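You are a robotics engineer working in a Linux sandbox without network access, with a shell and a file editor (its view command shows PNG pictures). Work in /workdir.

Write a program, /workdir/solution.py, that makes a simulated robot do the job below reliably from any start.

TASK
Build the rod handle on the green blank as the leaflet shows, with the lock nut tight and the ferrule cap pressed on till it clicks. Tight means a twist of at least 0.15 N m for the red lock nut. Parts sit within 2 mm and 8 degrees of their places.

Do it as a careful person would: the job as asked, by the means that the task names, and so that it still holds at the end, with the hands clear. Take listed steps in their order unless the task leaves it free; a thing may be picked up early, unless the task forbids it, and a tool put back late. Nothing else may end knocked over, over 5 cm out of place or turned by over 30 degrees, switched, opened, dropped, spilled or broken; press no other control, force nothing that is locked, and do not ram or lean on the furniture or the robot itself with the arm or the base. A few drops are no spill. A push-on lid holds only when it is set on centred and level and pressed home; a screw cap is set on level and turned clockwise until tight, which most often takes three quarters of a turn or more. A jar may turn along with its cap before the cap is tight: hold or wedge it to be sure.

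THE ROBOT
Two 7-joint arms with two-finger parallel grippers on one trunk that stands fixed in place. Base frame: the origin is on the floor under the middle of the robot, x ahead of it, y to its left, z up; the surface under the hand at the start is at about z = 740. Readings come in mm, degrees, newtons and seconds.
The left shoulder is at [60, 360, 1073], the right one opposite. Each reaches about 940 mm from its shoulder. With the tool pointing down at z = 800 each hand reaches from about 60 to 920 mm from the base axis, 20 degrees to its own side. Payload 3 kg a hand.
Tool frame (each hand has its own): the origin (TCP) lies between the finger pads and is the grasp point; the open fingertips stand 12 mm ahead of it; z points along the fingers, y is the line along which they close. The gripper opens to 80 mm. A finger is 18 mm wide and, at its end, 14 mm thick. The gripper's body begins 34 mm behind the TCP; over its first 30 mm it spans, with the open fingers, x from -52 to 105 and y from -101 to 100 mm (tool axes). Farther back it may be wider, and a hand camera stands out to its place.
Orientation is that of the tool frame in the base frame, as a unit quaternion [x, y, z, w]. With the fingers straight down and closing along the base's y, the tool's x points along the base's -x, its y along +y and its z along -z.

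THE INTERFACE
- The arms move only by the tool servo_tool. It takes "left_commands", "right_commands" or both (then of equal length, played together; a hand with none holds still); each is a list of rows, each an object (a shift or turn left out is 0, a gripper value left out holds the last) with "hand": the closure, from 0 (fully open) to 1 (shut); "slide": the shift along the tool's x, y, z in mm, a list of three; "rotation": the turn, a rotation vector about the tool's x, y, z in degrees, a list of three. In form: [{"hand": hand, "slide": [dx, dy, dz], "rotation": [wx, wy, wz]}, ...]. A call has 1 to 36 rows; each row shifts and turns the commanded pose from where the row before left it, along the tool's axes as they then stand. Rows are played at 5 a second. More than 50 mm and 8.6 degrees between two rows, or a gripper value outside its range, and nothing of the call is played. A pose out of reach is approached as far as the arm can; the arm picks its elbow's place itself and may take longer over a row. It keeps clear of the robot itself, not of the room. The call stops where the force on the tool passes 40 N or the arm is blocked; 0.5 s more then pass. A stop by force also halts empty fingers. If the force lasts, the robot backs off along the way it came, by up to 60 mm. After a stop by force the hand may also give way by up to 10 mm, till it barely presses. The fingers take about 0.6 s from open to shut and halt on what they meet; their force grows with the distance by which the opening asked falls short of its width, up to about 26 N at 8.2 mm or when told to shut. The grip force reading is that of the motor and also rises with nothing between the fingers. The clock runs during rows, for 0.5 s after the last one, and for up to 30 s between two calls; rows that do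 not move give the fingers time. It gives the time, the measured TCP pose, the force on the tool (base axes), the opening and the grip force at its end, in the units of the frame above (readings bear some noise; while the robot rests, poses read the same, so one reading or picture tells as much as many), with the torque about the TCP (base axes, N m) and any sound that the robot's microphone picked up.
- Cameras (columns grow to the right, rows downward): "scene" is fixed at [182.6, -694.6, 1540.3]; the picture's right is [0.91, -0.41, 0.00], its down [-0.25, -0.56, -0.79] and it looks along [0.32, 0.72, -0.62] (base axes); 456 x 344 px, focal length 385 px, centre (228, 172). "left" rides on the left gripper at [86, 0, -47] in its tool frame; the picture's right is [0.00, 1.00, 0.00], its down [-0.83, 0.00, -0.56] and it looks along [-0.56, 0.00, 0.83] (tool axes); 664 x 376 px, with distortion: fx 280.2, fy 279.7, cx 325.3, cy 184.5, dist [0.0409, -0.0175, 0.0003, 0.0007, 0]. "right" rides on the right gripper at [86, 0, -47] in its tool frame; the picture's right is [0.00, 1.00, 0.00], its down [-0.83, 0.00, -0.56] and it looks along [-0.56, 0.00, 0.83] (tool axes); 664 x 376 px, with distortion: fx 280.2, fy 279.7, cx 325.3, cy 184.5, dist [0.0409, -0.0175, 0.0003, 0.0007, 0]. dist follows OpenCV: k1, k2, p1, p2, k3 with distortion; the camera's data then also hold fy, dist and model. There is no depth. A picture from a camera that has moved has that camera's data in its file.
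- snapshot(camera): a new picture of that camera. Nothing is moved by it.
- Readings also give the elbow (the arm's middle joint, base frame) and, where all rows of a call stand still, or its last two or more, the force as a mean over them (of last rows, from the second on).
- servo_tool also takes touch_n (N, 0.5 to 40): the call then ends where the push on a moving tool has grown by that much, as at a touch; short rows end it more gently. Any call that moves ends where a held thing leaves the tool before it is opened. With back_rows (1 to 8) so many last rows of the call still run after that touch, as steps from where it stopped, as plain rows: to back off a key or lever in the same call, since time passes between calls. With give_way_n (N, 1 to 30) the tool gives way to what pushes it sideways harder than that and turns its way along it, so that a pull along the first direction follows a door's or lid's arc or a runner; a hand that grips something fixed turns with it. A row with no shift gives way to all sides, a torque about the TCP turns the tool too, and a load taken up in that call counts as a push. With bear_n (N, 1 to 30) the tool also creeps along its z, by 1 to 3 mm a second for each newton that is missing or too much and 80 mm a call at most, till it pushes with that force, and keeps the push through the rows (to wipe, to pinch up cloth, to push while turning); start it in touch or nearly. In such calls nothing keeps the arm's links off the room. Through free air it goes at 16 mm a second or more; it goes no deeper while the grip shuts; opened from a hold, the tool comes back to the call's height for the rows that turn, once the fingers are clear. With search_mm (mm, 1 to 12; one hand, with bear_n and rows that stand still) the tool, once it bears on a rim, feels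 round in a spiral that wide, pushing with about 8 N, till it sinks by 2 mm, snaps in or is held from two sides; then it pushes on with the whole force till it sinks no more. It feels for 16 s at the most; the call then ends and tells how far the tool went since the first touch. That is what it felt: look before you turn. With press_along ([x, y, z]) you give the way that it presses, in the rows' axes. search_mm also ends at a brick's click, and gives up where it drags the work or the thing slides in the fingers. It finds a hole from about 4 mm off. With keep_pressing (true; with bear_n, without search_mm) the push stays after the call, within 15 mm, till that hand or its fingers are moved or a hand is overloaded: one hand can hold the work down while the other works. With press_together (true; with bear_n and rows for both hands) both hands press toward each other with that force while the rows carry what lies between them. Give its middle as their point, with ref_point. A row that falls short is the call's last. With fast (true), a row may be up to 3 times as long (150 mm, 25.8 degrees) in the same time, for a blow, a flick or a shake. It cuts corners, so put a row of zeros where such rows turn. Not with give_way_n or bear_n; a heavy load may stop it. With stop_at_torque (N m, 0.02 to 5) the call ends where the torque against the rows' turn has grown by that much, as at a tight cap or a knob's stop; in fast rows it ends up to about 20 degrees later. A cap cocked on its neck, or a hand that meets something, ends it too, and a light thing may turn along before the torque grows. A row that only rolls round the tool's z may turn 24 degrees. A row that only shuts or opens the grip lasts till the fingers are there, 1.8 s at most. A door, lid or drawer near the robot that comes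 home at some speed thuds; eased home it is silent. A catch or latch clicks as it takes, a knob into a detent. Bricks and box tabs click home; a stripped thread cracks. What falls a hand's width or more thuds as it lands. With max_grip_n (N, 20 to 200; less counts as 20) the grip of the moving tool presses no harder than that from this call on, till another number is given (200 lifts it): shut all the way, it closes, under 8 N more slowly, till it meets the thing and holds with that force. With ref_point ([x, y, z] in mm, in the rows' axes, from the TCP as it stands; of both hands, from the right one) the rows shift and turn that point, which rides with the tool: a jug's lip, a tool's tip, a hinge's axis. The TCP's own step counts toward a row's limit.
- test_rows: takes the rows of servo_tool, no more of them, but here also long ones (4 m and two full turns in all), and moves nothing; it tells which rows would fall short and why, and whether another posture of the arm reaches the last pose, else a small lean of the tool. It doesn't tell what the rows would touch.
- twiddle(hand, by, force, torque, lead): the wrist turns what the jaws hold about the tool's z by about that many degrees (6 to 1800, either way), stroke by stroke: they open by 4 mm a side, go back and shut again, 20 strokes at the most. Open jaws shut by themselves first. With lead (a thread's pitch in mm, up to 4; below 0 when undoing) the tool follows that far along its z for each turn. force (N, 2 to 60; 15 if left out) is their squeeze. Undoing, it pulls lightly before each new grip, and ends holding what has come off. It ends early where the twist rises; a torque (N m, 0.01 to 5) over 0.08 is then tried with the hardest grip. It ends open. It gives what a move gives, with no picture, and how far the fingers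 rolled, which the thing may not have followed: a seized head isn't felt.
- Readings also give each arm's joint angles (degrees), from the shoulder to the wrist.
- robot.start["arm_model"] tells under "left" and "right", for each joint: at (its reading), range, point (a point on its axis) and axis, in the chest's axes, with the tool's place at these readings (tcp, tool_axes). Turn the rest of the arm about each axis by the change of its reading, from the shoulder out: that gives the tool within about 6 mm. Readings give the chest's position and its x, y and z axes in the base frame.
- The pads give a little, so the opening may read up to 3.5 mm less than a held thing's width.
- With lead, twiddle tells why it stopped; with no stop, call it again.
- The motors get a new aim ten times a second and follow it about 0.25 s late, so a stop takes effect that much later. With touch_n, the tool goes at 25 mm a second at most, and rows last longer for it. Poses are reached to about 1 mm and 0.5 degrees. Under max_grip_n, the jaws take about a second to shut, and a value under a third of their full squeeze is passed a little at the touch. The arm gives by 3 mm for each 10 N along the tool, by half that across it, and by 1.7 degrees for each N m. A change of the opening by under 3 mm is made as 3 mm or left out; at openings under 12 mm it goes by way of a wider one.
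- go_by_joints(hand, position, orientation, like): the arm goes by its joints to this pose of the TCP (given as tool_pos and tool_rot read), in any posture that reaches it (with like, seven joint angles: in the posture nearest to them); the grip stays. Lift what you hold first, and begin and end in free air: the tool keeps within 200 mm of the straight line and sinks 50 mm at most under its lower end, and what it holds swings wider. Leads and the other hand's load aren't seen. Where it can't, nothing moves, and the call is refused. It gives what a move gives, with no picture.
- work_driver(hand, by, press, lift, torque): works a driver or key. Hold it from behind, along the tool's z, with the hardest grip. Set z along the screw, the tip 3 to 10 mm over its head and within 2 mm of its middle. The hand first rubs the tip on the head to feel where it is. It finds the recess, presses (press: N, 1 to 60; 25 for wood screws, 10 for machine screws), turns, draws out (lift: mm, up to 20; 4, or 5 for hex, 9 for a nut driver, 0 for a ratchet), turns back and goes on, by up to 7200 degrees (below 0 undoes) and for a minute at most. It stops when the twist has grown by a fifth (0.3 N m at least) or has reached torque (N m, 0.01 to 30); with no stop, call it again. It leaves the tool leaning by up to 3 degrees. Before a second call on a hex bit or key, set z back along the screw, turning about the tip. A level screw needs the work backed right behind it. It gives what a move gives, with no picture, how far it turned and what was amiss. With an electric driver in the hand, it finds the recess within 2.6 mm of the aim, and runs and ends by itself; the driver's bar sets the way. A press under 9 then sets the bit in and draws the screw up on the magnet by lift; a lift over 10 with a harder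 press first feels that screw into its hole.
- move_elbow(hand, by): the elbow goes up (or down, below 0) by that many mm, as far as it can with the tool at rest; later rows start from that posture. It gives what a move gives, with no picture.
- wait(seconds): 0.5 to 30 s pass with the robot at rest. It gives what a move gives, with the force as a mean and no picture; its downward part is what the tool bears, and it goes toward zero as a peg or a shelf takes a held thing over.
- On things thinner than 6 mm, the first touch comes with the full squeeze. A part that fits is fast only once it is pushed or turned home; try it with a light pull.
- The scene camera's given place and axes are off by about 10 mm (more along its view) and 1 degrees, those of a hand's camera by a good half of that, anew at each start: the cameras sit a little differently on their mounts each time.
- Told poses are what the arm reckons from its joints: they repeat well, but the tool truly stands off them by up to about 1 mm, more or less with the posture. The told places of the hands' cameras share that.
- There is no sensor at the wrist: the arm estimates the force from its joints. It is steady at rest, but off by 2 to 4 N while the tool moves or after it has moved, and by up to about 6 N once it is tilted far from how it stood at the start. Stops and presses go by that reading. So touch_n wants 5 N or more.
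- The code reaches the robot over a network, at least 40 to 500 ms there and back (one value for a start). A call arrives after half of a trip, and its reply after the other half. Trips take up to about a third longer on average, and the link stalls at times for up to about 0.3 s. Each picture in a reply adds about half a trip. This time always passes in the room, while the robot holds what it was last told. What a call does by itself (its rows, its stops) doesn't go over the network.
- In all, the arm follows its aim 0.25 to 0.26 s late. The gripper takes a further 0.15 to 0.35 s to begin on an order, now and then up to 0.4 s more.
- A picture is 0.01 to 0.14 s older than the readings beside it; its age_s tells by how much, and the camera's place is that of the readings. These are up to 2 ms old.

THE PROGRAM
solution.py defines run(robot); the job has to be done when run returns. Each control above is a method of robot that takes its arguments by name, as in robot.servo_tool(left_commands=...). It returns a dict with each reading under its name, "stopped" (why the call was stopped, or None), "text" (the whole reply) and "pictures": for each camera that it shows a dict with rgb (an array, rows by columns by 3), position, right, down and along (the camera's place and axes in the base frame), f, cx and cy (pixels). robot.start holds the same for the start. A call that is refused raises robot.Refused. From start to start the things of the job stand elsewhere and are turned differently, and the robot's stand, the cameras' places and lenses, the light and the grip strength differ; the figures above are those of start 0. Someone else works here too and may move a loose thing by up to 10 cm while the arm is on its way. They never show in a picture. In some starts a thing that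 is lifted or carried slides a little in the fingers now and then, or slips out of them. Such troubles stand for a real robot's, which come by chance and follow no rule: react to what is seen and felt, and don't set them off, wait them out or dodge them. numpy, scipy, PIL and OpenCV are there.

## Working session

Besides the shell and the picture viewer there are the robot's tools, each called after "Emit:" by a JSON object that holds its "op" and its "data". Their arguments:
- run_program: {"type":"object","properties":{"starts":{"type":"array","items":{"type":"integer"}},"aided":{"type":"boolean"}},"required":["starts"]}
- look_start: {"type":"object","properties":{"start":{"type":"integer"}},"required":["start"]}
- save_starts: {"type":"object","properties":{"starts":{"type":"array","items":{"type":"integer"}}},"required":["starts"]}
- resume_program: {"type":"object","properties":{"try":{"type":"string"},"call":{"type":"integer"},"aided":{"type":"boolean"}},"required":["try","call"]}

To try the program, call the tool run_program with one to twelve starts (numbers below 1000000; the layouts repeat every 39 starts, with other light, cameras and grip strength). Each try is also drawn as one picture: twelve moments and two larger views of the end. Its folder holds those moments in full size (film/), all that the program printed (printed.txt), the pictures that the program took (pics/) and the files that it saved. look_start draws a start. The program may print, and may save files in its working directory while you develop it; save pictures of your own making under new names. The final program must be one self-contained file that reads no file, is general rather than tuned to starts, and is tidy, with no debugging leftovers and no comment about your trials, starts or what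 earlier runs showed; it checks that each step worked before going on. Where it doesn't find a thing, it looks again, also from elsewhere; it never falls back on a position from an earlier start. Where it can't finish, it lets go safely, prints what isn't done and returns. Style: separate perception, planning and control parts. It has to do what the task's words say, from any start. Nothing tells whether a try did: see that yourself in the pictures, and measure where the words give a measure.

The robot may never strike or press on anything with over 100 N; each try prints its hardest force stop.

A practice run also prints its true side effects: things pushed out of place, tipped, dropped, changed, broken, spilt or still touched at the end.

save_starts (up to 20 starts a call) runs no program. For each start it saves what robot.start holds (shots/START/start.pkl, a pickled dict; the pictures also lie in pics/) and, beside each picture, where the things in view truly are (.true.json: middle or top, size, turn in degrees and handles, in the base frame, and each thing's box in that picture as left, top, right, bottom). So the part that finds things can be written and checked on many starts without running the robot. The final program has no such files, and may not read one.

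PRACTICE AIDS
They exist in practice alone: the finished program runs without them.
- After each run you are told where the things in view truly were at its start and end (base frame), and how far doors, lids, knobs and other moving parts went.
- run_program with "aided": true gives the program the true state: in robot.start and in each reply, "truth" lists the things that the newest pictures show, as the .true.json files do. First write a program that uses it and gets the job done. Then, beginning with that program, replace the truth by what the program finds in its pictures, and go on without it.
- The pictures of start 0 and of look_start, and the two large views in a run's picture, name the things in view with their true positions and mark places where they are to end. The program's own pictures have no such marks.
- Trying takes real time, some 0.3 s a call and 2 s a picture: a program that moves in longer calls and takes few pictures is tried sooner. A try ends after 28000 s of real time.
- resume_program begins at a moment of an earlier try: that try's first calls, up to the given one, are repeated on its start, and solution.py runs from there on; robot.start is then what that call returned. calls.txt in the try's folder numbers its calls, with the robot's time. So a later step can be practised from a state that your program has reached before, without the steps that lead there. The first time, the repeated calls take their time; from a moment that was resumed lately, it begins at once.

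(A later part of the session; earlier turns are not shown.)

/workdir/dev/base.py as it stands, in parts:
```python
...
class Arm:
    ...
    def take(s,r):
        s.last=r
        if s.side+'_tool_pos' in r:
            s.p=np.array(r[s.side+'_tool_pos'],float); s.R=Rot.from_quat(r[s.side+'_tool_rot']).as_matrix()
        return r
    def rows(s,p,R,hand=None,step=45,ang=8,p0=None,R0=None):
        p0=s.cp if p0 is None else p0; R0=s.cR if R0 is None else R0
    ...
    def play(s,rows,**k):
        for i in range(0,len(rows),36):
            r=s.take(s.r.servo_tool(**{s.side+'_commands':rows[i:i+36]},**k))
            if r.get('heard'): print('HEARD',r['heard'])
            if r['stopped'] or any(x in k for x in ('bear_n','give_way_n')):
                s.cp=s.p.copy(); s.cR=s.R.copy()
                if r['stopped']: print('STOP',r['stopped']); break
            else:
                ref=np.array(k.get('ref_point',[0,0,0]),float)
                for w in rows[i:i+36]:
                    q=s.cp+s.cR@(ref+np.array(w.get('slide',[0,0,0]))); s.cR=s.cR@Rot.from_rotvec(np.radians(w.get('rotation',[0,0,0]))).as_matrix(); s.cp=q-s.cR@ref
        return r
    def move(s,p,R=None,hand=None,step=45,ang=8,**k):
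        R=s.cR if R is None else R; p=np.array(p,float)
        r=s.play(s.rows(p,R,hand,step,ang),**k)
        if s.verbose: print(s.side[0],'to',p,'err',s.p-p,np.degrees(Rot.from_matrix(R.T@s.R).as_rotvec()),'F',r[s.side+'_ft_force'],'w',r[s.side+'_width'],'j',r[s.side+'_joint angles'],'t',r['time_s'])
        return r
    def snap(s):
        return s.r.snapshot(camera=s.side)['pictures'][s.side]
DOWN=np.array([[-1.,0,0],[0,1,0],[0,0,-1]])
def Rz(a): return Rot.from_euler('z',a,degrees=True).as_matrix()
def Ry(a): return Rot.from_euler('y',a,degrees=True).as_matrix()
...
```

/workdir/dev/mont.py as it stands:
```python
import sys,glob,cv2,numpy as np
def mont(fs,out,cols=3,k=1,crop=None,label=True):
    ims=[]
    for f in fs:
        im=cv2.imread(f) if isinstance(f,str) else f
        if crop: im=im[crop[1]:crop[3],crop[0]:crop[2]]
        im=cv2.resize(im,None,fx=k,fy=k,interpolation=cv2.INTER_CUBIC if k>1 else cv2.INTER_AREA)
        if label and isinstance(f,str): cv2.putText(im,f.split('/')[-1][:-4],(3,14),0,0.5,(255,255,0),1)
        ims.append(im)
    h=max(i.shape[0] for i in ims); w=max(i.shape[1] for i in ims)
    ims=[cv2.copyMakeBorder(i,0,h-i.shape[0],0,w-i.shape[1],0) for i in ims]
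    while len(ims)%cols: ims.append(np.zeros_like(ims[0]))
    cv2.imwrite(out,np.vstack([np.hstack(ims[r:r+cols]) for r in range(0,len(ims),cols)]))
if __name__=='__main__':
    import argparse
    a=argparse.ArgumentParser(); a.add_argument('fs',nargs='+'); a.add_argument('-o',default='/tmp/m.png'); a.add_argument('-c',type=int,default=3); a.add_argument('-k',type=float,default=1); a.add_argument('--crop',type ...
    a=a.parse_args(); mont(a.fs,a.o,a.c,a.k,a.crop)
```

Emit:
{"op": "resume_program", "data": {"try": "006_start0", "call": 132, "aided": true}}

```text
start 0: the program ran to its end; ended at 256 s after 44 calls; force stops 2, the hardest at 40 N; side effects: none; picture: runs/007_start0/film.png
truly, at the start (base frame, mm): rubber butt ring middle [424.0, -51.0, 749.0], turned -91.0 degrees; pale cork ring middle [451.0, 101.0, 746.0], turned 86.0 degrees; dark cork ring middle [563.0, 177.0, 746.0], turned 121.0 degrees; pale cork ring middle [702.0, -81.0, 746.0], turned 82.0 degrees; pale cork ring middle [510.0, 88.0, 746.0], turned 62.0 degrees; dark cork ring middle [670.0, 249.0, 746.0], turned 157.0 degrees; pale cork ring middle [502.0, 164.0, 746.0], turned 72.0 degrees; gold trim ring middle [592.0, 252.0, 744.0], turned 75.0 degrees; reel seat middle [619.0, -104.0, 777.0], turned 100.0 degrees; sliding hood middle [607.0, -332.0, 747.0], turned 135.0 degrees; tapered fore grip middle [708.0, 162.0, 757.0], turned -8.0 degrees; winding check middle [463.0, -126.0, 744.0], turned -70.0 degrees; red lock nut middle [354.0, -178.0, 746.0], turned 3.0 degrees; yellow ferrule cap middle [567.0, -70.0, 749.0], turned 73.0 degrees
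truly, at the end (base frame, mm): rubber butt ring middle [615.0, 20.0, 775.0], turned -95.0 degrees; pale cork ring middle [615.0, 20.0, 790.0], turned 81.0 degrees; dark cork ring middle [615.0, 20.0, 803.0], turned 117.0 degrees; pale cork ring middle [615.0, 19.0, 815.0], turned 50.0 degrees; pale cork ring middle [615.0, 19.0, 828.0], turned 14.0 degrees; dark cork ring middle [615.0, 19.0, 841.0], turned 50.0 degrees; pale cork ring middle [615.0, 19.0, 853.0], turned -22.0 degrees; gold trim ring middle [615.0, 19.0, 863.0], turned -22.0 degrees; reel seat middle [615.0, 20.0, 904.0], turned -22.0 degrees; sliding hood middle [615.0, 20.0, 916.0], turned 14.0 degrees; tapered fore grip middle [708.0, 162.0, 757.0], turned -8.0 degrees; winding check middle [463.0, -126.0, 744.0], turned -70.0 degrees; red lock nut middle [615.0, 20.0, 935.0], turned -135.0 degrees; yellow ferrule cap middle [567.0, -70.0, 749.0], turned 73.0 degrees; leaflet middle [863.0, 320.0, 873.0], turned -90.0 degrees
0, -65.0)]
r to [615.   20.2 935. ] err [ 0.1 -1.1  0.3] [-9.93  0.26 -2.71] F [3.4, 0.6, -2.0] w 44.0 j [61.9, 56.5, -58.0, 97.2, 109.3, 109.0, -132.1] t 242.7
27.1 18.1 [3.3, 0.8, -2.0] [0.0, 0.14, -0.07]
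r to [615.   20.2 935. ] err [-0.2 -1.3  0.2] [-10.27   0.26  -2.67] F [3.8, 0.5, -0.7] w 27.1 j [66.5, 52.3, -58.4, 105.5, 113.7, 100.7, -130.9] t 245.2
    T [0.04, 0.21, 0.31]
    [('gold tri', 863.0, 0, 33.0), ('reel sea', 904.0, 0, 33.0), ('sliding ', 916.0, 0, 69.0), ('red lock', 935.0, 0, -75.0)]
r to [615.   20.2 935. ] err [ 0.1 -1.2  0.3] [-10.44   0.18  -2.73] F [3.2, 0.2, -1.6] w 27.1 j [71.6, 49.2, -59.3, 112.1, 119.8, 92.5, -129.8] t 246.4
    T [-0.14, 0.27, 0.02]
    [('gold tri', 864.0, 0, 24.0), ('reel sea', 904.0, 0, 24.0), ('sliding ', 916.0, 0, 61.0), ('red lock', 935.0, 0, -84.0)]
r to [615.   20.2 935. ] err [-0.1 -1.3  0.2] [-10.33   0.55  -2.62] F [1.5, 0.9, -1.6] w 27.1 j [76.6, 45.6, -59.6, 117.6, 126.0, 82.2, -129.0] t 247.6
    T [0.31, 0.09, -0.18]
    [('gold tri', 863.0, 0, 15.0), ('reel sea', 904.0, 0, 15.0), ('sliding ', 916.0, 0, 51.0), ('red lock', 935.0, 0, -95.0)]
r to [615.   20.2 935. ] err [ 0.  -1.2  0.2] [-10.37   0.41  -2.81] F [1.9, 0.5, -2.4] w 27.1 j [81.7, 43.7, -60.3, 121.2, 134.1, 72.8, -128.7] t 248.8
    T [0.19, 0.19, 0.12]
    [('gold tri', 863.0, 0, 5.0), ('reel sea', 904.0, 0, 5.0), ('sliding ', 916.0, 0, 42.0), ('red lock', 935.0, 0, -104.0)]
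r to [615.   20.2 935. ] err [-0.1 -1.   0.2] [-10.23   0.43  -2.68] F [0.6, -1.3, -1.6] w 27.1 j [85.9, 41.9, -60.0, 122.9, 142.9, 62.2, -129.2] t 250.0
    T [-0.07, 0.21, -0.05]
    [('gold tri', 863.0, 0, -2.0), ('reel sea', 904.0, 0, -2.0), ('sliding ', 916.0, 0, 34.0), ('red lock', 935.0, 0, -115.0)]
r to [615.   20.2 935. ] err [-0.3 -0.9  0.3] [-10.24   0.39  -2.94] F [0.9, -0.3, -1.9] w 27.1 j [90.2, 42.1, -60.5, 123.0, 152.8, 52.4, -130.1] t 251.3
    T [0.1, 0.35, -0.02]
    [('gold tri', 863.0, 0, -12.0), ('reel sea', 904.0, 0, -12.0), ('sliding ', 916.0, 0, 25.0), ('red lock', 935.0, 0, -124.0)]
r to [615.   20.2 935. ] err [-0.4 -0.9  0.3] [-9.83  0.68 -3.07] F [-0.5, -1.5, -1.1] w 26.9 j [93.6, 43.5, -60.9, 121.1, 163.9, 41.6, -131.9] t 252.5
    T [0.23, 0.37, -0.1]
    [('gold tri', 863.0, 0, -22.0), ('reel sea', 904.0, 0, -22.0), ('sliding ', 916.0, 0, 14.0), ('red lock', 935.0, 0, -135.0)]
r to [615.   20.2 935. ] err [-0.2 -1.   0.5] [-10.19   0.01  -2.54] F [2.1, 1.0, -1.4] w 44.0 j [61.6, 56.4, -57.7, 97.1, 109.1, 109.1, -132.1] t 256.2
```

```bash
cd /workdir; head -24 runs/007_start0/printed.txt | cut -c1-600; ls runs/007_start0/pics/*.png | head -8;  python3 dev/mont.py $(ls runs/007_start0/pics/*.png | grep -v /000_ | head -4 ) $(ls runs/007_start0/pics/*.png | tail -1) runs/007_start0/film/$(ls runs/007_start0/film | sed -n 6p) -c 3 
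```

```text
l to [560. 260. 960.] err [0.  0.2 0. ] [ 0.11  0.09 -0.08] F [0.1, -1.1, -0.1] w 55.7 j [21.3, 1.8, -20.4, 140.2, 76.1, 48.1, -128.6] t 219.1
every row is in reach
r to [628.21 -54.73 959.72] err [-0.81 -0.07  0.18] [-0.09  0.29  0.26] F [3.7, -0.5, -2.1] w 43.9 j [4.2, 29.8, 9.7, 107.5, 75.5, 71.7, -134.0] t 223.5
r to [619.95  -7.9  944.27] err [ 0.25 -1.4  -1.07] [0.   0.28 0.39] F [3.5, 0.5, -1.8] w 43.9 j [7.2, 32.5, 11.9, 106.1, 78.1, 67.2, -134.5] t 225.2
r to [615.   20.2 935. ] err [-0.4 -1.3 -1. ] [-0.22  0.27  0.35] F [3.2, 0.4, -2.6] w 43.9 j [9.0, 34.2, 13.2, 105.0, 79.6, 64.4, -134.8] t 226.2
{'stopped': None, 'text': 'right hand would fall short: row 8, 9, 10, 11, 12, 13 (row 8: joint 5 at its end (1 is at the shoulder); short by 0.0 mm and 3.0 degrees; another posture of the arm reaches the last pose)', 'right hand would fall short': 'row 8, 9, 10, 11, 12, 13 (row 8: joint 5 at its end (1 is at the shoulder); short by 0.0 mm and 3.0 degrees; another posture of the arm reaches the last pose)', 'truth': [{'name': 'rubber butt ring', 'centre': [615.0, 20.0, 775.0], 'size': [34.0, 34.0, 18.0], 'yaw': -91.0, 'tilt': 0, 'foot_top_z': [766.0, 784.0]}, {'name': 'pale cork ring', 'centre'
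26.9 18.0 [3.8, 0.7, -2.6] [0.06, 0.2, 0.18]
r to [615.   20.2 935. ] err [-0.5 -1.2 -0.8] [-0.2   0.01  0.14] F [3.2, -0.2, -1.2] w 26.9 j [9.1, 30.8, 14.9, 110.6, 90.2, 56.6, -138.4] t 229.5
    T [-0.04, 0.19, 0.21]
    [('gold tri', 863.0, 0, 75.0), ('reel sea', 904.0, 0, 90.0), ('sliding ', 916.0, 0, 126.0), ('red lock', 935.0, 0, -15.0)]
r to [615.   20.2 935. ] err [-0.3 -1.7 -0.8] [-0.37  0.04  0.1 ] F [3.5, -0.7, -1.5] w 26.9 j [9.6, 28.2, 16.6, 114.6, 102.4, 49.3, -143.0] t 230.8
    T [0.16, 0.09, -0.11]
    [('gold tri', 863.0, 0, 74.0), ('reel sea', 904.0, 0, 80.0), ('sliding ', 916.0, 0, 116.0), ('red lock', 935.0, 0, -25.0)]
r to [615.   20.2 935. ] err [-0.6 -1.5 -0.8] [-0.17 -0.01 -0.04] F [3.0, -0.1, -2.2] w 26.9 j [10.8, 26.3, 17.8, 117.1, 117.0, 42.6, -149.8] t 232.0
    T [0.0, 0.24, -0.1]
    [('gold tri', 863.0, 0, 70.0), ('reel sea', 904.0, 0, 70.0), ('sliding ', 916.0, 0, 106.0), ('red lock', 935.0, 0, -35.0)]
r to [615.   20.2 935. ] err [-0.7 -1.5 -0.9] [-0.09  0.04  0.16] F [2.6, -0.2, -1.9] w 26.9 j [12.9, 25.0, 17.9, 118.2, 133.2, 37.5, -158.0] t 233.2
    T [0.21, 0.25, -0.33]
    [('gold tri', 863.0, 0, 60.0), ('reel sea', 904.0, 0, 60.0), ('sliding ', 916.0, 0, 96.0), ('red lock', 935.0, 0, -45.0)]
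r to [615.   20.2 935. ] err [-0.8 -1.3 -0.8] [-0.36  0.42 -0.09] F [1.2, -0.7, -2.3] w 26.9 j [16.2, 24.2, 16.4, 118.2, 150.7, 33.6, -167.6] t 234.4
    T [0.19, 0.36, -0.14]
    [('gold tri', 863.0, 0, 50.0), ('reel sea', 904.0, 0, 50.0), ('sliding ', 916.0, 0, 86.0), ('red lock', 935.0, 0, -55.0)]
r to [615.   20.2 935. ] err [-0.7 -1.1  0.4] [-0.71  0.61  0.17] F [-2.1, -1.3, -3.3] w 26.9 j [93.9, 43.8, -61.3, 121.4, 163.7, 42.1, -131.4] t 237.3
    T [0.07, 0.16, -0.28]
runs/007_start0/pics/162_left.png
runs/007_start0/pics/166_left.png
runs/007_start0/pics/170_right.png
runs/007_start0/pics/172_right.png
runs/007_start0/pics/176_left.png
runs/007_start0/pics/179_left.png
runs/007_start0/pics/181_left.png
runs/007_start0/pics/183_left.png
```

View /tmp/m.png

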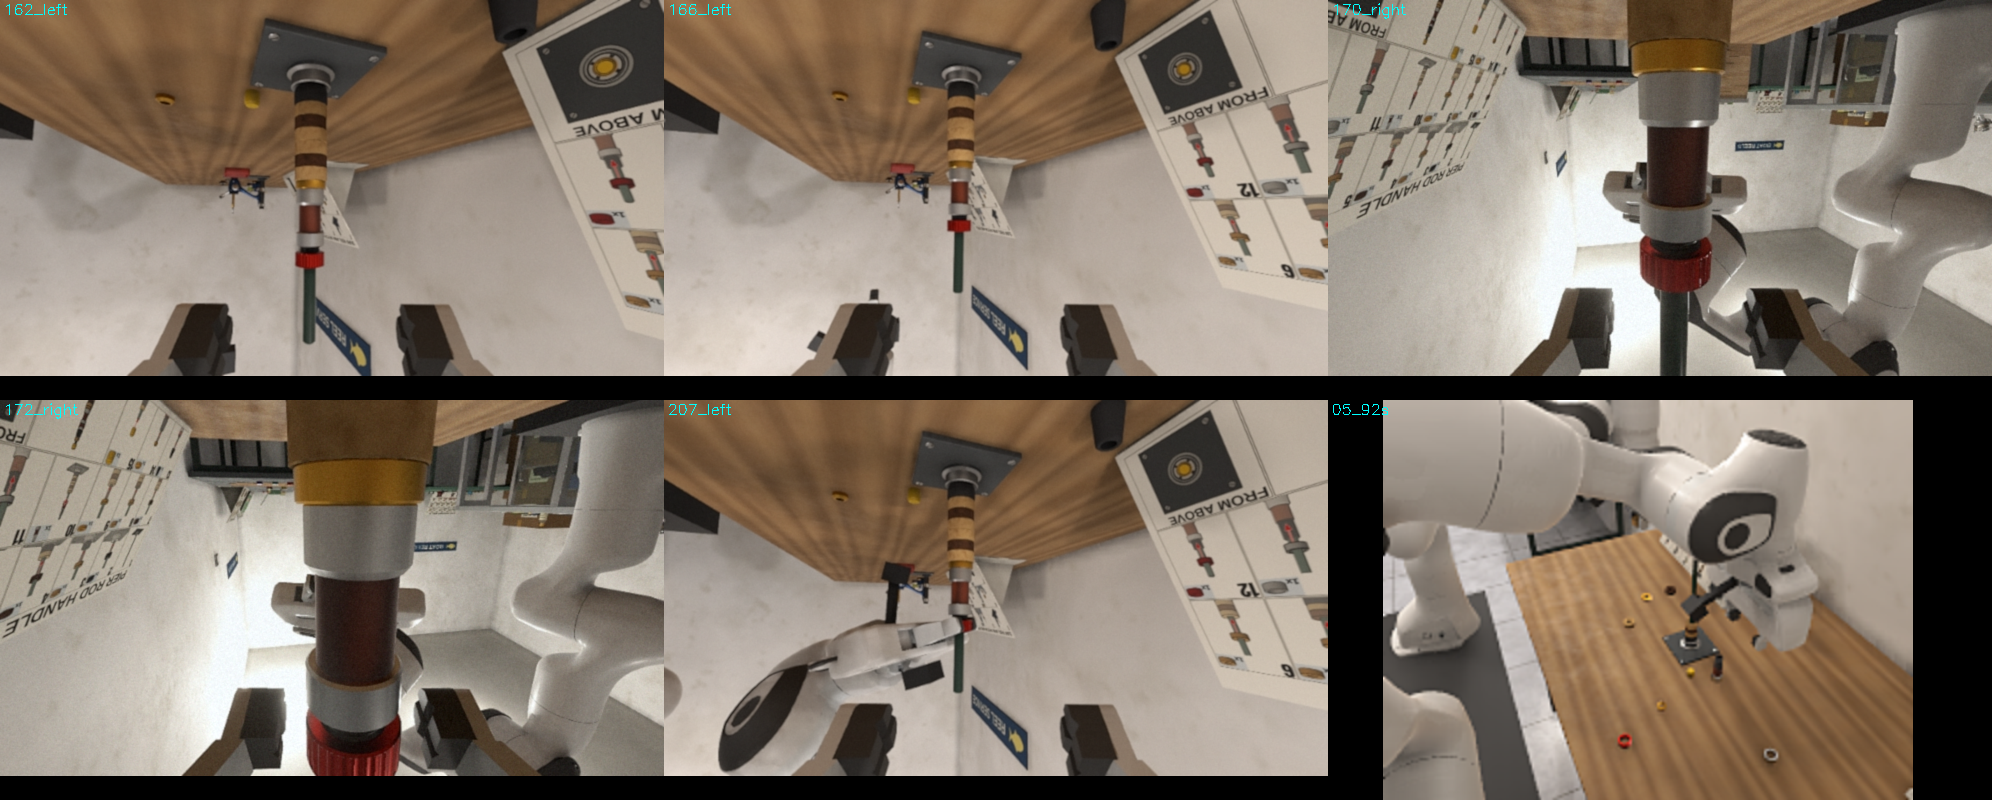

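```bash
cd /workdir
python3 - <<'E'
s=open('dev/base.py').read()
s=s.replace("                ref=np.array(k.get","                if 'short' in r['text']: print('SHORT',r['text'][:300])\n                ref=np.array(k.get")
s=s.replace("        return r\n    def move","        if np.linalg.norm(s.cp-s.p)>4 or Rot.from_matrix(s.cR.T@s.R).magnitude()>0.03: print('RESYNC'); s.cp=s.p.copy(); s.cR=s.R.copy()\n        return r\n    def move")
open('dev/base.py','w').write(s)
E
cat > solution.py <<'E'
import sys; sys.path.insert(0,'/workdir/dev')
from base import *
def run(robot):
    r=robot.wait(seconds=0.5); robot.start.update(r)
    L=Arm(robot,'left'); A=Arm(robot,'right')
    B=np.array([615,20.2,933.]); S=np.array([615,20.2,878.])
    def tr(r): print('   ',[ (t['name'][:8],t['centre'][2],t['tilt'],t['yaw']) for t in r.get('truth',[]) if abs(t['centre'][0]-615)+abs(t['centre'][1]-20)<20][-3:])
    def Rs(az,t=72): return Rz(az)@Ry(-t)@DOWN
    RL=Rs(-95,80)
    L.move([600,260,960],RL); L.cp=L.p.copy(); L.move(S-RL[:,2]*50,RL);L.cp=L.p.copy(); L.snap(); L.move(S,RL)
    r=L.play([{'hand':1}]); print(r['left_width'],r['left_ft_force'])
    R=Rs(110)
    A.move(B-R[:,2]*80,R,hand=0.52)
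    A.cp=A.p.copy()
    A.move(B-R[:,2]*30,R); A.cp=A.p.copy(); A.snap()
    A.move(B,R); A.verbose=False
    for k in range(14):
        r=A.play([{'hand':1}],max_grip_n=20); print(r['right_width'],r['right_grasp_force'],r['right_ft_force'],r['right_torque'],r['left_torque'])
        r=A.move(B,Rs(50),ang=4,stop_at_torque=0.25); print('    T',r['right_ft_force'],r['right_torque'],r['left_torque'],A.p); tr(robot.snapshot(camera='left'))
        A.play([{'hand':0.52}]); A.move(B,R)
E
```

```text
(no output)
```

Emit:
{"op": "resume_program", "data": {"try": "006_start0", "call": 132, "aided": true}}

```text
start 0: the program ran to its end; ended at 345 s after 80 calls; force stops 0; side effects: rh seat is still touched; picture: runs/008_start0/film.png
truly, at the start (base frame, mm): rubber butt ring middle [424.0, -51.0, 749.0], turned -91.0 degrees; pale cork ring middle [451.0, 101.0, 746.0], turned 86.0 degrees; dark cork ring middle [563.0, 177.0, 746.0], turned 121.0 degrees; pale cork ring middle [702.0, -81.0, 746.0], turned 82.0 degrees; pale cork ring middle [510.0, 88.0, 746.0], turned 62.0 degrees; dark cork ring middle [670.0, 249.0, 746.0], turned 157.0 degrees; pale cork ring middle [502.0, 164.0, 746.0], turned 72.0 degrees; gold trim ring middle [592.0, 252.0, 744.0], turned 75.0 degrees; reel seat middle [619.0, -104.0, 777.0], turned 100.0 degrees; sliding hood middle [607.0, -332.0, 747.0], turned 135.0 degrees; tapered fore grip middle [708.0, 162.0, 757.0], turned -8.0 degrees; winding check middle [463.0, -126.0, 744.0], turned -70.0 degrees; red lock nut middle [354.0, -178.0, 746.0], turned 3.0 degrees; yellow ferrule cap middle [567.0, -70.0, 749.0], turned 73.0 degrees
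truly, at the end (base frame, mm): pale cork ring middle [615.0, 20.0, 790.0], turned 86.0 degrees; dark cork ring middle [615.0, 20.0, 803.0], turned 122.0 degrees; pale cork ring middle [615.0, 20.0, 815.0], turned 82.0 degrees; pale cork ring middle [615.0, 20.0, 828.0], turned 64.0 degrees; dark cork ring middle [615.0, 20.0, 841.0], turned 112.0 degrees; pale cork ring middle [615.0, 20.0, 853.0], turned 70.0 degrees; gold trim ring middle [615.0, 20.0, 864.0], turned 73.0 degrees; reel seat middle [615.0, 20.0, 905.0], turned 99.0 degrees; sliding hood middle [615.0, 20.0, 916.0], turned 134.0 degrees; red lock nut middle [615.0, 20.0, 931.0], turned -34.0 degrees; leaflet middle [863.0, 320.0, 873.0], turned -90.0 degrees
T [1.8, -0.7, -1.2] [0.01, 0.22, -0.22] [0.0, 0.07, 0.04] [615.   20.  932.4]
    [('reel sea', 905.0, 0, 99.0), ('sliding ', 916.0, 0, 135.0), ('red lock', 934.0, 0, 98.0)]
27.2 18.3 [2.4, 1.2, -1.4] [0.09, 0.28, 0.3] [0.0, -0.09, 0.09]
    T [1.3, 0.0, -2.6] [0.19, 0.05, -0.26] [0.21, 0.09, 0.2] [615.2  20.2 932.3]
    [('reel sea', 905.0, 0, 99.0), ('sliding ', 916.0, 0, 135.0), ('red lock', 933.0, 0, 38.0)]
26.9 17.8 [3.8, -0.4, -0.7] [-0.08, 0.3, 0.37] [0.01, -0.05, -0.12]
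    T [0.5, -0.6, -1.1] [-0.01, 0.38, -0.19] [0.03, -0.01, 0.12] [615.1  20.  932.3]
    [('reel sea', 905.0, 0, 99.0), ('sliding ', 916.0, 0, 135.0), ('red lock', 933.0, 0, -22.0)]
27.3 17.2 [4.1, 0.9, -0.6] [-0.02, 0.22, 0.27] [0.13, -0.04, 0.12]
    T [1.0, -0.5, -1.7] [0.12, 0.31, -0.17] [0.17, 0.15, -0.09] [615.1  20.2 932.1]
    [('reel sea', 905.0, 0, 99.0), ('sliding ', 916.0, 0, 135.0), ('red lock', 933.0, 0, -82.0)]
27.2 17.5 [3.1, 0.5, -1.3] [0.01, 0.43, 0.26] [0.09, 0.03, -0.01]
    T [3.4, 1.6, -1.6] [0.03, 0.12, -0.41] [0.22, -0.01, 0.24] [614.9  19.9 932.7]
    [('reel sea', 905.0, 0, 99.0), ('sliding ', 916.0, 0, 135.0), ('red lock', 932.0, 0, -142.0)]
27.1 18.0 [3.1, 1.1, -1.5] [0.1, 0.26, 0.13] [0.21, 0.06, 0.09]
STOP stopped in row 5 (right hand): the torque grew by the amount asked; the commanded pose is now the measured one
    T [3.2, 1.1, -3.6] [0.31, 0.3, 0.17] [0.23, -0.06, 0.14] [615.1  20.1 932.3]
    [('reel sea', 905.0, 1, 99.0), ('sliding ', 916.0, 1, 135.0), ('red lock', 932.0, 1, -155.0)]
27.4 17.7 [3.3, -0.2, -1.4] [0.22, 0.1, 0.26] [0.12, 0.01, 0.1]
    T [1.7, -1.1, -1.7] [0.21, 0.04, -0.12] [0.1, -0.03, 0.19] [614.7  19.7 932.9]
    [('reel sea', 905.0, 0, 99.0), ('sliding ', 916.0, 0, 134.0), ('red lock', 932.0, 0, 145.0)]
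26.9 18.1 [3.4, -0.4, -2.0] [0.22, 0.38, 0.36] [-0.01, 0.01, 0.23]
    T [0.0, -0.1, -1.0] [0.17, 0.25, -0.17] [0.08, 0.02, 0.31] [615.1  20.  932.7]
    [('reel sea', 905.0, 0, 99.0), ('sliding ', 916.0, 0, 134.0), ('red lock', 932.0, 0, 85.0)]
27.2 17.2 [4.1, 0.5, -2.0] [-0.01, 0.25, 0.3] [0.12, 0.02, 0.26]
    T [1.1, -0.6, -1.9] [-0.11, 0.18, -0.12] [0.01, 0.22, 0.08] [614.9  19.7 933.1]
    [('reel sea', 905.0, 0, 99.0), ('sliding ', 916.0, 0, 134.0), ('red lock', 931.0, 0, 25.0)]
27.3 17.9 [3.7, 0.8, -1.6] [-0.01, 0.41, 0.32] [0.07, 0.11, -0.02]
    T [0.9, -1.5, -2.0] [0.13, 0.28, -0.2] [-0.02, 0.1, 0.18] [614.9  20.  933.1]
    [('reel sea', 905.0, 0, 99.0), ('sliding ', 916.0, 0, 134.0), ('red lock', 931.0, 0, -35.0)]
```

```bash
cd /workdir; cat runs/008_start0/printed.txt | cut -c1-220 | head -60
```

```text
l to [600. 260. 960.] err [ 0.2 -0.1 -0.3] [0.11 0.05 0.09] F [-2.0, -0.7, -0.1] w 55.7 j [7.1, 27.9, -19.8, 115.6, 77.1, 98.3, -145.7] t 219.8
l to [619.29  69.25 886.68] err [-0.19  0.65  0.32] [ 0.12 -0.07 -0.02] F [0.1, -0.8, 0.5] w 55.7 j [18.5, 38.1, -9.4, 109.4, 92.8, 83.3, -146.5] t 221.4
l to [615.   20.2 878. ] err [-0.1  0.5  0. ] [-0.12  0.05  0.07] F [0.1, -0.6, -0.3] w 55.7 j [21.1, 39.8, -6.5, 107.5, 96.1, 79.0, -146.5] t 222.4
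26.1 [-0.4, -0.8, 1.5]
r to [641.02 -51.3  957.72] err [-0.82 -1.1  -0.92] [0.08 0.13 0.23] F [2.4, 0.6, -1.7] w 38.0 j [1.5, 37.1, 12.5, 96.6, 65.4, 79.0, -131.3] t 228.5
r to [624.76  -6.61 942.27] err [ 0.44 -0.29  0.33] [ 0.04 -0.03  0.14] F [3.2, -0.5, -1.4] w 38.0 j [4.4, 38.1, 14.6, 97.6, 67.5, 74.2, -131.8] t 229.5
r to [615.   20.2 933. ] err [ 0.  -0.5  0.4] [0.08 0.13 0.23] F [2.5, -0.4, -1.8] w 38.0 j [6.2, 39.0, 15.8, 97.9, 68.8, 71.3, -132.2] t 231.1
27.1 18.0 [2.6, -1.2, -1.5] [0.12, 0.23, -0.06] [0.05, 0.08, -0.19]
STOP stopped in row 5 (right hand): the torque grew by the amount asked; the commanded pose is now the measured one
    T [3.3, -1.0, -2.2] [-0.03, 0.16, 0.18] [0.13, -0.1, 0.25] [614.5  20.3 933.5]
    [('reel sea', 905.0, 0, 99.0), ('sliding ', 916.0, 0, 135.0), ('red lock', 935.0, 0, -21.0)]
27.3 18.3 [2.5, 0.9, -1.8] [0.09, 0.17, 0.38] [0.11, 0.06, 0.15]
    T [0.6, -0.4, -0.9] [0.02, 0.28, -0.43] [0.21, 0.26, 0.08] [614.9  19.5 932.7]
    [('reel sea', 905.0, 0, 99.0), ('sliding ', 916.0, 0, 135.0), ('red lock', 935.0, 0, -81.0)]
27.2 17.8 [3.9, 0.1, -0.6] [-0.17, 0.22, 0.29] [0.18, -0.01, 0.0]
    T [1.6, -1.6, -1.9] [0.14, 0.24, -0.02] [0.13, 0.1, 0.1] [615.   20.  932.3]
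    [('reel sea', 905.0, 0, 99.0), ('sliding ', 916.0, 0, 135.0), ('red lock', 934.0, 0, -141.0)]
26.9 17.5 [1.8, 1.2, -1.3] [0.07, 0.34, 0.26] [0.22, -0.04, 0.18]
    T [1.3, -0.1, -1.8] [0.21, 0.09, 0.04] [0.08, -0.05, 0.1] [614.8  19.8 932.5]
    [('reel sea', 905.0, 0, 99.0), ('sliding ', 916.0, 0, 135.0), ('red lock', 934.0, 0, 159.0)]
27.3 18.4 [2.6, 0.5, -1.1] [-0.11, 0.09, 0.45] [0.23, 0.08, 0.14]
    T [1.8, -0.7, -1.2] [0.01, 0.22, -0.22] [0.0, 0.07, 0.04] [615.   20.  932.4]
    [('reel sea', 905.0, 0, 99.0), ('sliding ', 916.0, 0, 135.0), ('red lock', 934.0, 0, 98.0)]
27.2 18.3 [2.4, 1.2, -1.4] [0.09, 0.28, 0.3] [0.0, -0.09, 0.09]
    T [1.3, 0.0, -2.6] [0.19, 0.05, -0.26] [0.21, 0.09, 0.2] [615.2  20.2 932.3]
    [('reel sea', 905.0, 0, 99.0), ('sliding ', 916.0, 0, 135.0), ('red lock', 933.0, 0, 38.0)]
26.9 17.8 [3.8, -0.4, -0.7] [-0.08, 0.3, 0.37] [0.01, -0.05, -0.12]
    T [0.5, -0.6, -1.1] [-0.01, 0.38, -0.19] [0.03, -0.01, 0.12] [615.1  20.  932.3]
    [('reel sea', 905.0, 0, 99.0), ('sliding ', 916.0, 0, 135.0), ('red lock', 933.0, 0, -22.0)]
27.3 17.2 [4.1, 0.9, -0.6] [-0.02, 0.22, 0.27] [0.13, -0.04, 0.12]
    T [1.0, -0.5, -1.7] [0.12, 0.31, -0.17] [0.17, 0.15, -0.09] [615.1  20.2 932.1]
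    [('reel sea', 905.0, 0, 99.0), ('sliding ', 916.0, 0, 135.0), ('red lock', 933.0, 0, -82.0)]
27.2 17.5 [3.1, 0.5, -1.3] [0.01, 0.43, 0.26] [0.09, 0.03, -0.01]
    T [3.4, 1.6, -1.6] [0.03, 0.12, -0.41] [0.22, -0.01, 0.24] [614.9  19.9 932.7]
    [('reel sea', 905.0, 0, 99.0), ('sliding ', 916.0, 0, 135.0), ('red lock', 932.0, 0, -142.0)]
27.1 18.0 [3.1, 1.1, -1.5] [0.1, 0.26, 0.13] [0.21, 0.06, 0.09]
STOP stopped in row 5 (right hand): the torque grew by the amount asked; the commanded pose is now the measured one
    T [3.2, 1.1, -3.6] [0.31, 0.3, 0.17] [0.23, -0.06, 0.14] [615.1  20.1 932.3]
    [('reel sea', 905.0, 1, 99.0), ('sliding ', 916.0, 1, 135.0), ('red lock', 932.0, 1, -155.0)]
27.4 17.7 [3.3, -0.2, -1.4] [0.22, 0.1, 0.26] [0.12, 0.01, 0.1]
    T [1.7, -1.1, -1.7] [0.21, 0.04, -0.12] [0.1, -0.03, 0.19] [614.7  19.7 932.9]
    [('reel sea', 905.0, 0, 99.0), ('sliding ', 916.0, 0, 134.0), ('red lock', 932.0, 0, 145.0)]
26.9 18.1 [3.4, -0.4, -2.0] [0.22, 0.38, 0.36] [-0.01, 0.01, 0.23]
    T [0.0, -0.1, -1.0] [0.17, 0.25, -0.17] [0.08, 0.02, 0.31] [615.1  20.  932.7]
    [('reel sea', 905.0, 0, 99.0), ('sliding ', 916.0, 0, 134.0), ('red lock', 932.0, 0, 85.0)]
27.2 17.2 [4.1, 0.5, -2.0] [-0.01, 0.25, 0.3] [0.12, 0.02, 0.26]
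    T [1.1, -0.6, -1.9] [-0.11, 0.18, -0.12] [0.01, 0.22, 0.08] [614.9  19.7 933.1]
    [('reel sea', 905.0, 0, 99.0), ('sliding ', 916.0, 0, 134.0), ('red lock', 931.0, 0, 25.0)]
27.3 17.9 [3.7, 0.8, -1.6] [-0.01, 0.41, 0.32] [0.07, 0.11, -0.02]
    T [0.9, -1.5, -2.0] [0.13, 0.28, -0.2] [-0.02, 0.1, 0.18] [614.9  20.  933.1]
    [('reel sea', 905.0, 0, 99.0), ('sliding ', 916.0, 0, 134.0), ('red lock', 931.0, 0, -35.0)]
```

```bash
cd /workdir; tail -2 runs/008_start0/calls.txt
cat > solution.py <<'E'
import sys; sys.path.insert(0,'/workdir/dev')
from base import *
def run(robot):
    r=robot.wait(seconds=0.5); robot.start.update(r)
    L=Arm(robot,'left'); A=Arm(robot,'right')
    B=np.array([615,20.1,930.5])
    def tr(r): return [ (t['name'][:8],t['centre'][2],t['tilt'],t['yaw']) for t in r.get('truth',[]) if abs(t['centre'][0]-615)+abs(t['centre'][1]-20)<20][-3:]
    def Rs(az,t=72): return Rz(az)@Ry(-t)@DOWN
    def tq(n=6):
        rs=[robot.wait(seconds=0.5) for i in range(n)]
        a=np.array([[r['right_torque'][2],r['left_torque'][2]] for r in rs]); return a.mean(0),a.std(0),rs[-1].get('heard'),tr(rs[-1])
    R=Rs(110); A.verbose=False
    A.move(B,R)
    for k in range(6):
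        r=A.play([{'hand':1}],max_grip_n=20)
        if k<3:
            A.move(B,Rs(50),ang=4); print(k,tq())
        else:
            for az in range(104,49,-6):
                A.move(B,Rs(az),ang=2); print(k,az,tq(4))
        A.play([{'hand':0.52}]); A.move(B,R); print('open',tq())
    robot.snapshot(camera='left')
E
```

```text
211 342.8 s servo_tool
212 344.9 s servo_tool
```

Emit:
{"op": "resume_program", "data": {"try": "008_start0", "call": 212, "aided": true}}

```text
start 0: the program ran to its end; ended at 605 s after 228 calls; force stops 0; side effects: rh seat is still touched; picture: runs/009_start0/film.png
truly, at the start (base frame, mm): rubber butt ring middle [424.0, -51.0, 749.0], turned -91.0 degrees; pale cork ring middle [451.0, 101.0, 746.0], turned 86.0 degrees; dark cork ring middle [563.0, 177.0, 746.0], turned 121.0 degrees; pale cork ring middle [702.0, -81.0, 746.0], turned 82.0 degrees; pale cork ring middle [510.0, 88.0, 746.0], turned 62.0 degrees; dark cork ring middle [670.0, 249.0, 746.0], turned 157.0 degrees; pale cork ring middle [502.0, 164.0, 746.0], turned 72.0 degrees; gold trim ring middle [592.0, 252.0, 744.0], turned 75.0 degrees; reel seat middle [619.0, -104.0, 777.0], turned 100.0 degrees; sliding hood middle [607.0, -332.0, 747.0], turned 135.0 degrees; tapered fore grip middle [708.0, 162.0, 757.0], turned -8.0 degrees; winding check middle [463.0, -126.0, 744.0], turned -70.0 degrees; red lock nut middle [354.0, -178.0, 746.0], turned 3.0 degrees; yellow ferrule cap middle [567.0, -70.0, 749.0], turned 73.0 degrees
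truly, at the end (base frame, mm): pale cork ring middle [615.0, 20.0, 790.0], turned 86.0 degrees; dark cork ring middle [615.0, 20.0, 803.0], turned 122.0 degrees; pale cork ring middle [615.0, 20.0, 815.0], turned 82.0 degrees; pale cork ring middle [615.0, 20.0, 828.0], turned 64.0 degrees; dark cork ring middle [615.0, 20.0, 841.0], turned 112.0 degrees; pale cork ring middle [615.0, 20.0, 853.0], turned 69.0 degrees; gold trim ring middle [615.0, 20.0, 864.0], turned 72.0 degrees; reel seat middle [615.0, 20.0, 905.0], turned 97.0 degrees; sliding hood middle [615.0, 20.0, 916.0], turned 84.0 degrees; winding check middle [463.0, -126.0, 744.0], turned -70.0 degrees; red lock nut middle [615.0, 20.0, 929.0], turned -6.0 degrees; leaflet middle [863.0, 320.0, 873.0], turned -90.0 degrees
 74 (array([-0.01,  0.14]), array([0.01, 0.01]), None, [('reel sea', 905.0, 0, 98.0), ('sliding ', 916.0, 0, 85.0), ('red lock', 930.0, 0, 51.0)])
4 68 (array([ 0.03, -0.  ]), array([0.08, 0.03]), None, [('reel sea', 905.0, 0, 98.0), ('sliding ', 916.0, 0, 85.0), ('red lock', 929.0, 0, 45.0)])
4 62 (array([-0.23,  0.33]), array([0.09, 0.01]), None, [('reel sea', 905.0, 0, 98.0), ('sliding ', 916.0, 0, 85.0), ('red lock', 929.0, 0, 38.0)])
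4 56 (array([-0.12,  0.2 ]), array([0.13, 0.02]), None, [('reel sea', 905.0, 0, 98.0), ('sliding ', 916.0, 0, 85.0), ('red lock', 929.0, 0, 32.0)])
4 50 (array([-0.07,  0.11]), array([0.01, 0.01]), None, [('reel sea', 905.0, 0, 98.0), ('sliding ', 916.0, 0, 85.0), ('red lock', 929.0, 0, 26.0)])
open (array([0.38, 0.09]), array([0.01, 0.01]), None, [('reel sea', 905.0, 0, 98.0), ('sliding ', 916.0, 0, 85.0), ('red lock', 929.0, 0, 25.0)])
5 104 (array([ 0.33, -0.12]), array([0.02, 0.02]), None, [('reel sea', 905.0, 0, 98.0), ('sliding ', 916.0, 0, 85.0), ('red lock', 929.0, 0, 20.0)])
5 98 (array([ 0.17, -0.04]), array([0.02, 0.01]), None, [('reel sea', 905.0, 0, 98.0), ('sliding ', 916.0, 0, 85.0), ('red lock', 929.0, 0, 14.0)])
5 92 (array([0.22, 0.14]), array([0.01, 0.01]), None, [('reel sea', 905.0, 0, 98.0), ('sliding ', 916.0, 0, 85.0), ('red lock', 929.0, 0, 7.0)])
5 86 (array([0.19, 0.16]), array([0.  , 0.01]), None, [('reel sea', 905.0, 0, 98.0), ('sliding ', 916.0, 0, 85.0), ('red lock', 929.0, 0, 2.0)])
5 80 (array([0.24, 0.03]), array([0.01, 0.02]), None, [('reel sea', 905.0, 0, 98.0), ('sliding ', 916.0, 0, 84.0), ('red lock', 929.0, 0, -4.0)])
5 74 (array([-0.07, -0.08]), array([0.03, 0.03]), None, [('reel sea', 905.0, 0, 98.0), ('sliding ', 916.0, 0, 84.0), ('red lock', 929.0, 0, -5.0)])
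5 68 (array([0.2 , 0.06]), array([0.02, 0.02]), None, [('reel sea', 905.0, 0, 98.0), ('sliding ', 916.0, 0, 84.0), ('red lock', 929.0, 0, -5.0)])
5 62 (array([0.29, 0.02]), array([0.01, 0.01]), None, [('reel sea', 905.0, 0, 97.0), ('sliding ', 916.0, 0, 84.0), ('red lock', 929.0, 0, -6.0)])
5 56 (array([-0.01,  0.02]), array([0.04, 0.02]), None, [('reel sea', 905.0, 0, 97.0), ('sliding ', 916.0, 0, 84.0), ('red lock', 929.0, 0, -6.0)])
5 50 (array([ 0.05, -0.02]), array([0.03, 0.02]), None, [('reel sea', 905.0, 0, 97.0), ('sliding ', 916.0, 0, 83.0), ('red lock', 929.0, 0, -6.0)])
open (array([0.15, 0.19]), array([0.01, 0.01]), None, [('reel sea', 905.0, 0, 97.0), ('sliding ', 916.0, 0, 84.0), ('red lock', 929.0, 0, -6.0)])
```

```bash
cd /workdir; cat runs/009_start0/printed.txt | sed 's/array//g; s/reel sea/s/; s/sliding /h/; s/red lock/n/' | cut -c1-220 | head -60
```

```text
0 (([-0.03, -0.11]), ([0.01, 0.01]), None, [('s', 905.0, 0, 99.0), ('h', 917.0, 0, 122.0), ('n', 931.0, 0, -94.0)])
open (([0.22, 0.1 ]), ([0.01, 0.01]), None, [('s', 905.0, 0, 98.0), ('h', 916.0, 0, 122.0), ('n', 931.0, 0, -94.0)])
1 (([-0.18,  0.1 ]), ([0.01, 0.02]), None, [('s', 905.0, 0, 98.0), ('h', 916.0, 0, 122.0), ('n', 930.0, 0, -154.0)])
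open (([0.24, 0.1 ]), ([0.01, 0.01]), None, [('s', 905.0, 0, 98.0), ('h', 916.0, 0, 122.0), ('n', 930.0, 0, -154.0)])
2 (([-0.24,  0.22]), ([0.07, 0.02]), None, [('s', 905.0, 0, 98.0), ('h', 916.0, 0, 121.0), ('n', 930.0, 0, 147.0)])
open (([0.27, 0.12]), ([0.01, 0.01]), None, [('s', 905.0, 0, 98.0), ('h', 916.0, 0, 121.0), ('n', 930.0, 0, 147.0)])
3 104 (([0.03, 0.06]), ([0.01, 0.  ]), None, [('s', 905.0, 0, 98.0), ('h', 916.0, 0, 118.0), ('n', 930.0, 0, 141.0)])
3 98 (([ 0.1 , -0.04]), ([0.01, 0.01]), None, [('s', 905.0, 0, 98.0), ('h', 916.0, 0, 113.0), ('n', 930.0, 0, 135.0)])
3 92 (([ 0.18, -0.06]), ([0.02, 0.02]), None, [('s', 905.0, 0, 98.0), ('h', 916.0, 0, 107.0), ('n', 930.0, 0, 129.0)])
3 86 (([0.19, 0.03]), ([0.01, 0.01]), None, [('s', 905.0, 0, 98.0), ('h', 916.0, 0, 103.0), ('n', 930.0, 0, 123.0)])
3 80 (([0.16, 0.11]), ([0.  , 0.01]), None, [('s', 905.0, 0, 98.0), ('h', 916.0, 0, 97.0), ('n', 930.0, 0, 117.0)])
3 74 (([-0.2 ,  0.04]), ([0.01, 0.01]), None, [('s', 905.0, 0, 98.0), ('h', 916.0, 0, 92.0), ('n', 930.0, 0, 111.0)])
3 68 (([-0.14,  0.01]), ([0.02, 0.02]), None, [('s', 905.0, 0, 98.0), ('h', 916.0, 0, 88.0), ('n', 930.0, 0, 105.0)])
3 62 (([-0.33,  0.04]), ([0.02, 0.01]), None, [('s', 905.0, 0, 98.0), ('h', 916.0, 0, 88.0), ('n', 930.0, 0, 99.0)])
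3 56 (([-0.15,  0.04]), ([0.01, 0.01]), None, [('s', 905.0, 0, 98.0), ('h', 916.0, 0, 88.0), ('n', 930.0, 0, 93.0)])
3 50 (([-0.04, -0.17]), ([0.01, 0.01]), None, [('s', 905.0, 0, 98.0), ('h', 916.0, 0, 85.0), ('n', 930.0, 0, 87.0)])
open (([ 0.27, -0.1 ]), ([0.  , 0.01]), None, [('s', 905.0, 0, 98.0), ('h', 916.0, 0, 85.0), ('n', 930.0, 0, 87.0)])
4 104 (([ 0.17, -0.05]), ([0.01, 0.01]), None, [('s', 905.0, 0, 98.0), ('h', 916.0, 0, 85.0), ('n', 930.0, 0, 81.0)])
4 98 (([0.22, 0.11]), ([0.02, 0.02]), None, [('s', 905.0, 0, 98.0), ('h', 916.0, 0, 85.0), ('n', 930.0, 0, 75.0)])
4 92 (([0.13, 0.11]), ([0.01, 0.01]), None, [('s', 905.0, 0, 98.0), ('h', 916.0, 0, 85.0), ('n', 930.0, 0, 69.0)])
4 86 (([-0.03,  0.15]), ([0.02, 0.01]), None, [('s', 905.0, 0, 98.0), ('h', 916.0, 0, 85.0), ('n', 930.0, 0, 63.0)])
4 80 (([0.01, 0.11]), ([0.03, 0.03]), None, [('s', 905.0, 0, 98.0), ('h', 916.0, 0, 85.0), ('n', 930.0, 0, 57.0)])
4 74 (([-0.01,  0.14]), ([0.01, 0.01]), None, [('s', 905.0, 0, 98.0), ('h', 916.0, 0, 85.0), ('n', 930.0, 0, 51.0)])
4 68 (([ 0.03, -0.  ]), ([0.08, 0.03]), None, [('s', 905.0, 0, 98.0), ('h', 916.0, 0, 85.0), ('n', 929.0, 0, 45.0)])
4 62 (([-0.23,  0.33]), ([0.09, 0.01]), None, [('s', 905.0, 0, 98.0), ('h', 916.0, 0, 85.0), ('n', 929.0, 0, 38.0)])
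4 56 (([-0.12,  0.2 ]), ([0.13, 0.02]), None, [('s', 905.0, 0, 98.0), ('h', 916.0, 0, 85.0), ('n', 929.0, 0, 32.0)])
4 50 (([-0.07,  0.11]), ([0.01, 0.01]), None, [('s', 905.0, 0, 98.0), ('h', 916.0, 0, 85.0), ('n', 929.0, 0, 26.0)])
open (([0.38, 0.09]), ([0.01, 0.01]), None, [('s', 905.0, 0, 98.0), ('h', 916.0, 0, 85.0), ('n', 929.0, 0, 25.0)])
5 104 (([ 0.33, -0.12]), ([0.02, 0.02]), None, [('s', 905.0, 0, 98.0), ('h', 916.0, 0, 85.0), ('n', 929.0, 0, 20.0)])
5 98 (([ 0.17, -0.04]), ([0.02, 0.01]), None, [('s', 905.0, 0, 98.0), ('h', 916.0, 0, 85.0), ('n', 929.0, 0, 14.0)])
5 92 (([0.22, 0.14]), ([0.01, 0.01]), None, [('s', 905.0, 0, 98.0), ('h', 916.0, 0, 85.0), ('n', 929.0, 0, 7.0)])
5 86 (([0.19, 0.16]), ([0.  , 0.01]), None, [('s', 905.0, 0, 98.0), ('h', 916.0, 0, 85.0), ('n', 929.0, 0, 2.0)])
5 80 (([0.24, 0.03]), ([0.01, 0.02]), None, [('s', 905.0, 0, 98.0), ('h', 916.0, 0, 84.0), ('n', 929.0, 0, -4.0)])
5 74 (([-0.07, -0.08]), ([0.03, 0.03]), None, [('s', 905.0, 0, 98.0), ('h', 916.0, 0, 84.0), ('n', 929.0, 0, -5.0)])
5 68 (([0.2 , 0.06]), ([0.02, 0.02]), None, [('s', 905.0, 0, 98.0), ('h', 916.0, 0, 84.0), ('n', 929.0, 0, -5.0)])
5 62 (([0.29, 0.02]), ([0.01, 0.01]), None, [('s', 905.0, 0, 97.0), ('h', 916.0, 0, 84.0), ('n', 929.0, 0, -6.0)])
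5 56 (([-0.01,  0.02]), ([0.04, 0.02]), None, [('s', 905.0, 0, 97.0), ('h', 916.0, 0, 84.0), ('n', 929.0, 0, -6.0)])
5 50 (([ 0.05, -0.02]), ([0.03, 0.02]), None, [('s', 905.0, 0, 97.0), ('h', 916.0, 0, 83.0), ('n', 929.0, 0, -6.0)])
open (([0.15, 0.19]), ([0.01, 0.01]), None, [('s', 905.0, 0, 97.0), ('h', 916.0, 0, 84.0), ('n', 929.0, 0, -6.0)])
```

```bash
cd /workdir; tail -1 runs/009_start0/calls.txt
cat > solution.py <<'E'
import sys; sys.path.insert(0,'/workdir/dev')
from base import *
def run(robot):
    r=robot.wait(seconds=0.5); robot.start.update(r)
    L=Arm(robot,'left'); A=Arm(robot,'right')
    B=np.array([615,20.1,931.])
    def tr(r): return [ (t['name'][:3],t['centre'][2],t['tilt'],t['yaw']) for t in r.get('truth',[]) if abs(t['centre'][0]-615)+abs(t['centre'][1]-20)<20][-4:]
    def Rs(az,t=72): return Rz(az)@Ry(-t)@DOWN
    R=Rs(110); A.verbose=False; L.verbose=False
    A.move(B,R)
    for grip in (0,1,1,0):
        r=A.play([{'hand':1 if grip else 0.52}],max_grip_n=200); print(r['right_width'],r['right_grasp_force'])
        T=[]
        for az in range(104,49,-6):
            r=A.move(B,Rs(az),ang=2); T.append([r['right_torque'][2],r['left_torque'][2],np.degrees(Rot.from_matrix(A.R@Rs(az).T).as_rotvec()[2])])
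            if grip and az in(104,98): robot.snapshot(camera='left');robot.snapshot(camera='right')
        print(np.array(T).T,np.mean(T,0),tr(r))
        A.play([{'hand':0.52}]); A.move(B,R)
    A.move(B-R[:,2]*100,R); L.play([{'hand':0.4}]); L.move(L.cp-L.cR[:,2]*100); L.move([560,300,1050]); 
    A.move([560,-200,1080],DOWN); L.move([560,330,1100],DOWN)
    T=np.array([615,20.2,1010.])
    for arm,c,gz in((L,[708,162],765),(A,[463,-126],754.5),(A,[567,-70],757)):
        arm.verbose=True
        arm.cp=arm.p.copy()
        arm.move([*c,1060],DOWN,hand=0.45); arm.move([*c,gz+20]); arm.cp=arm.p.copy(); arm.move([*c,gz],touch_n=8)
        arm.play([{'hand':1}]); arm.move([*c,1060]); arm.snap(); arm.move(T+[0,0,50]); arm.cp=arm.p.copy()
        arm.move(T+[0,0,gz-740+4]); 
        if gz!=757: arm.move(T+[0,0,-12],touch_n=10,step=5)
        else:
            for k in range(14):
                r=arm.move(arm.cp-[0,0,2]); print(tr(r))
                if r['right_ft_force'][2]>25: break
        r=arm.play([{'hand':0.4}]); arm.move(T+[0,0,50]); print(tr(robot.snapshot(camera=arm.side))); arm.move([560,330*(1 if arm is L else -1),1080])
    robot.snapshot(camera='scene')
E
```

```text
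440 605.4 s snapshot
```

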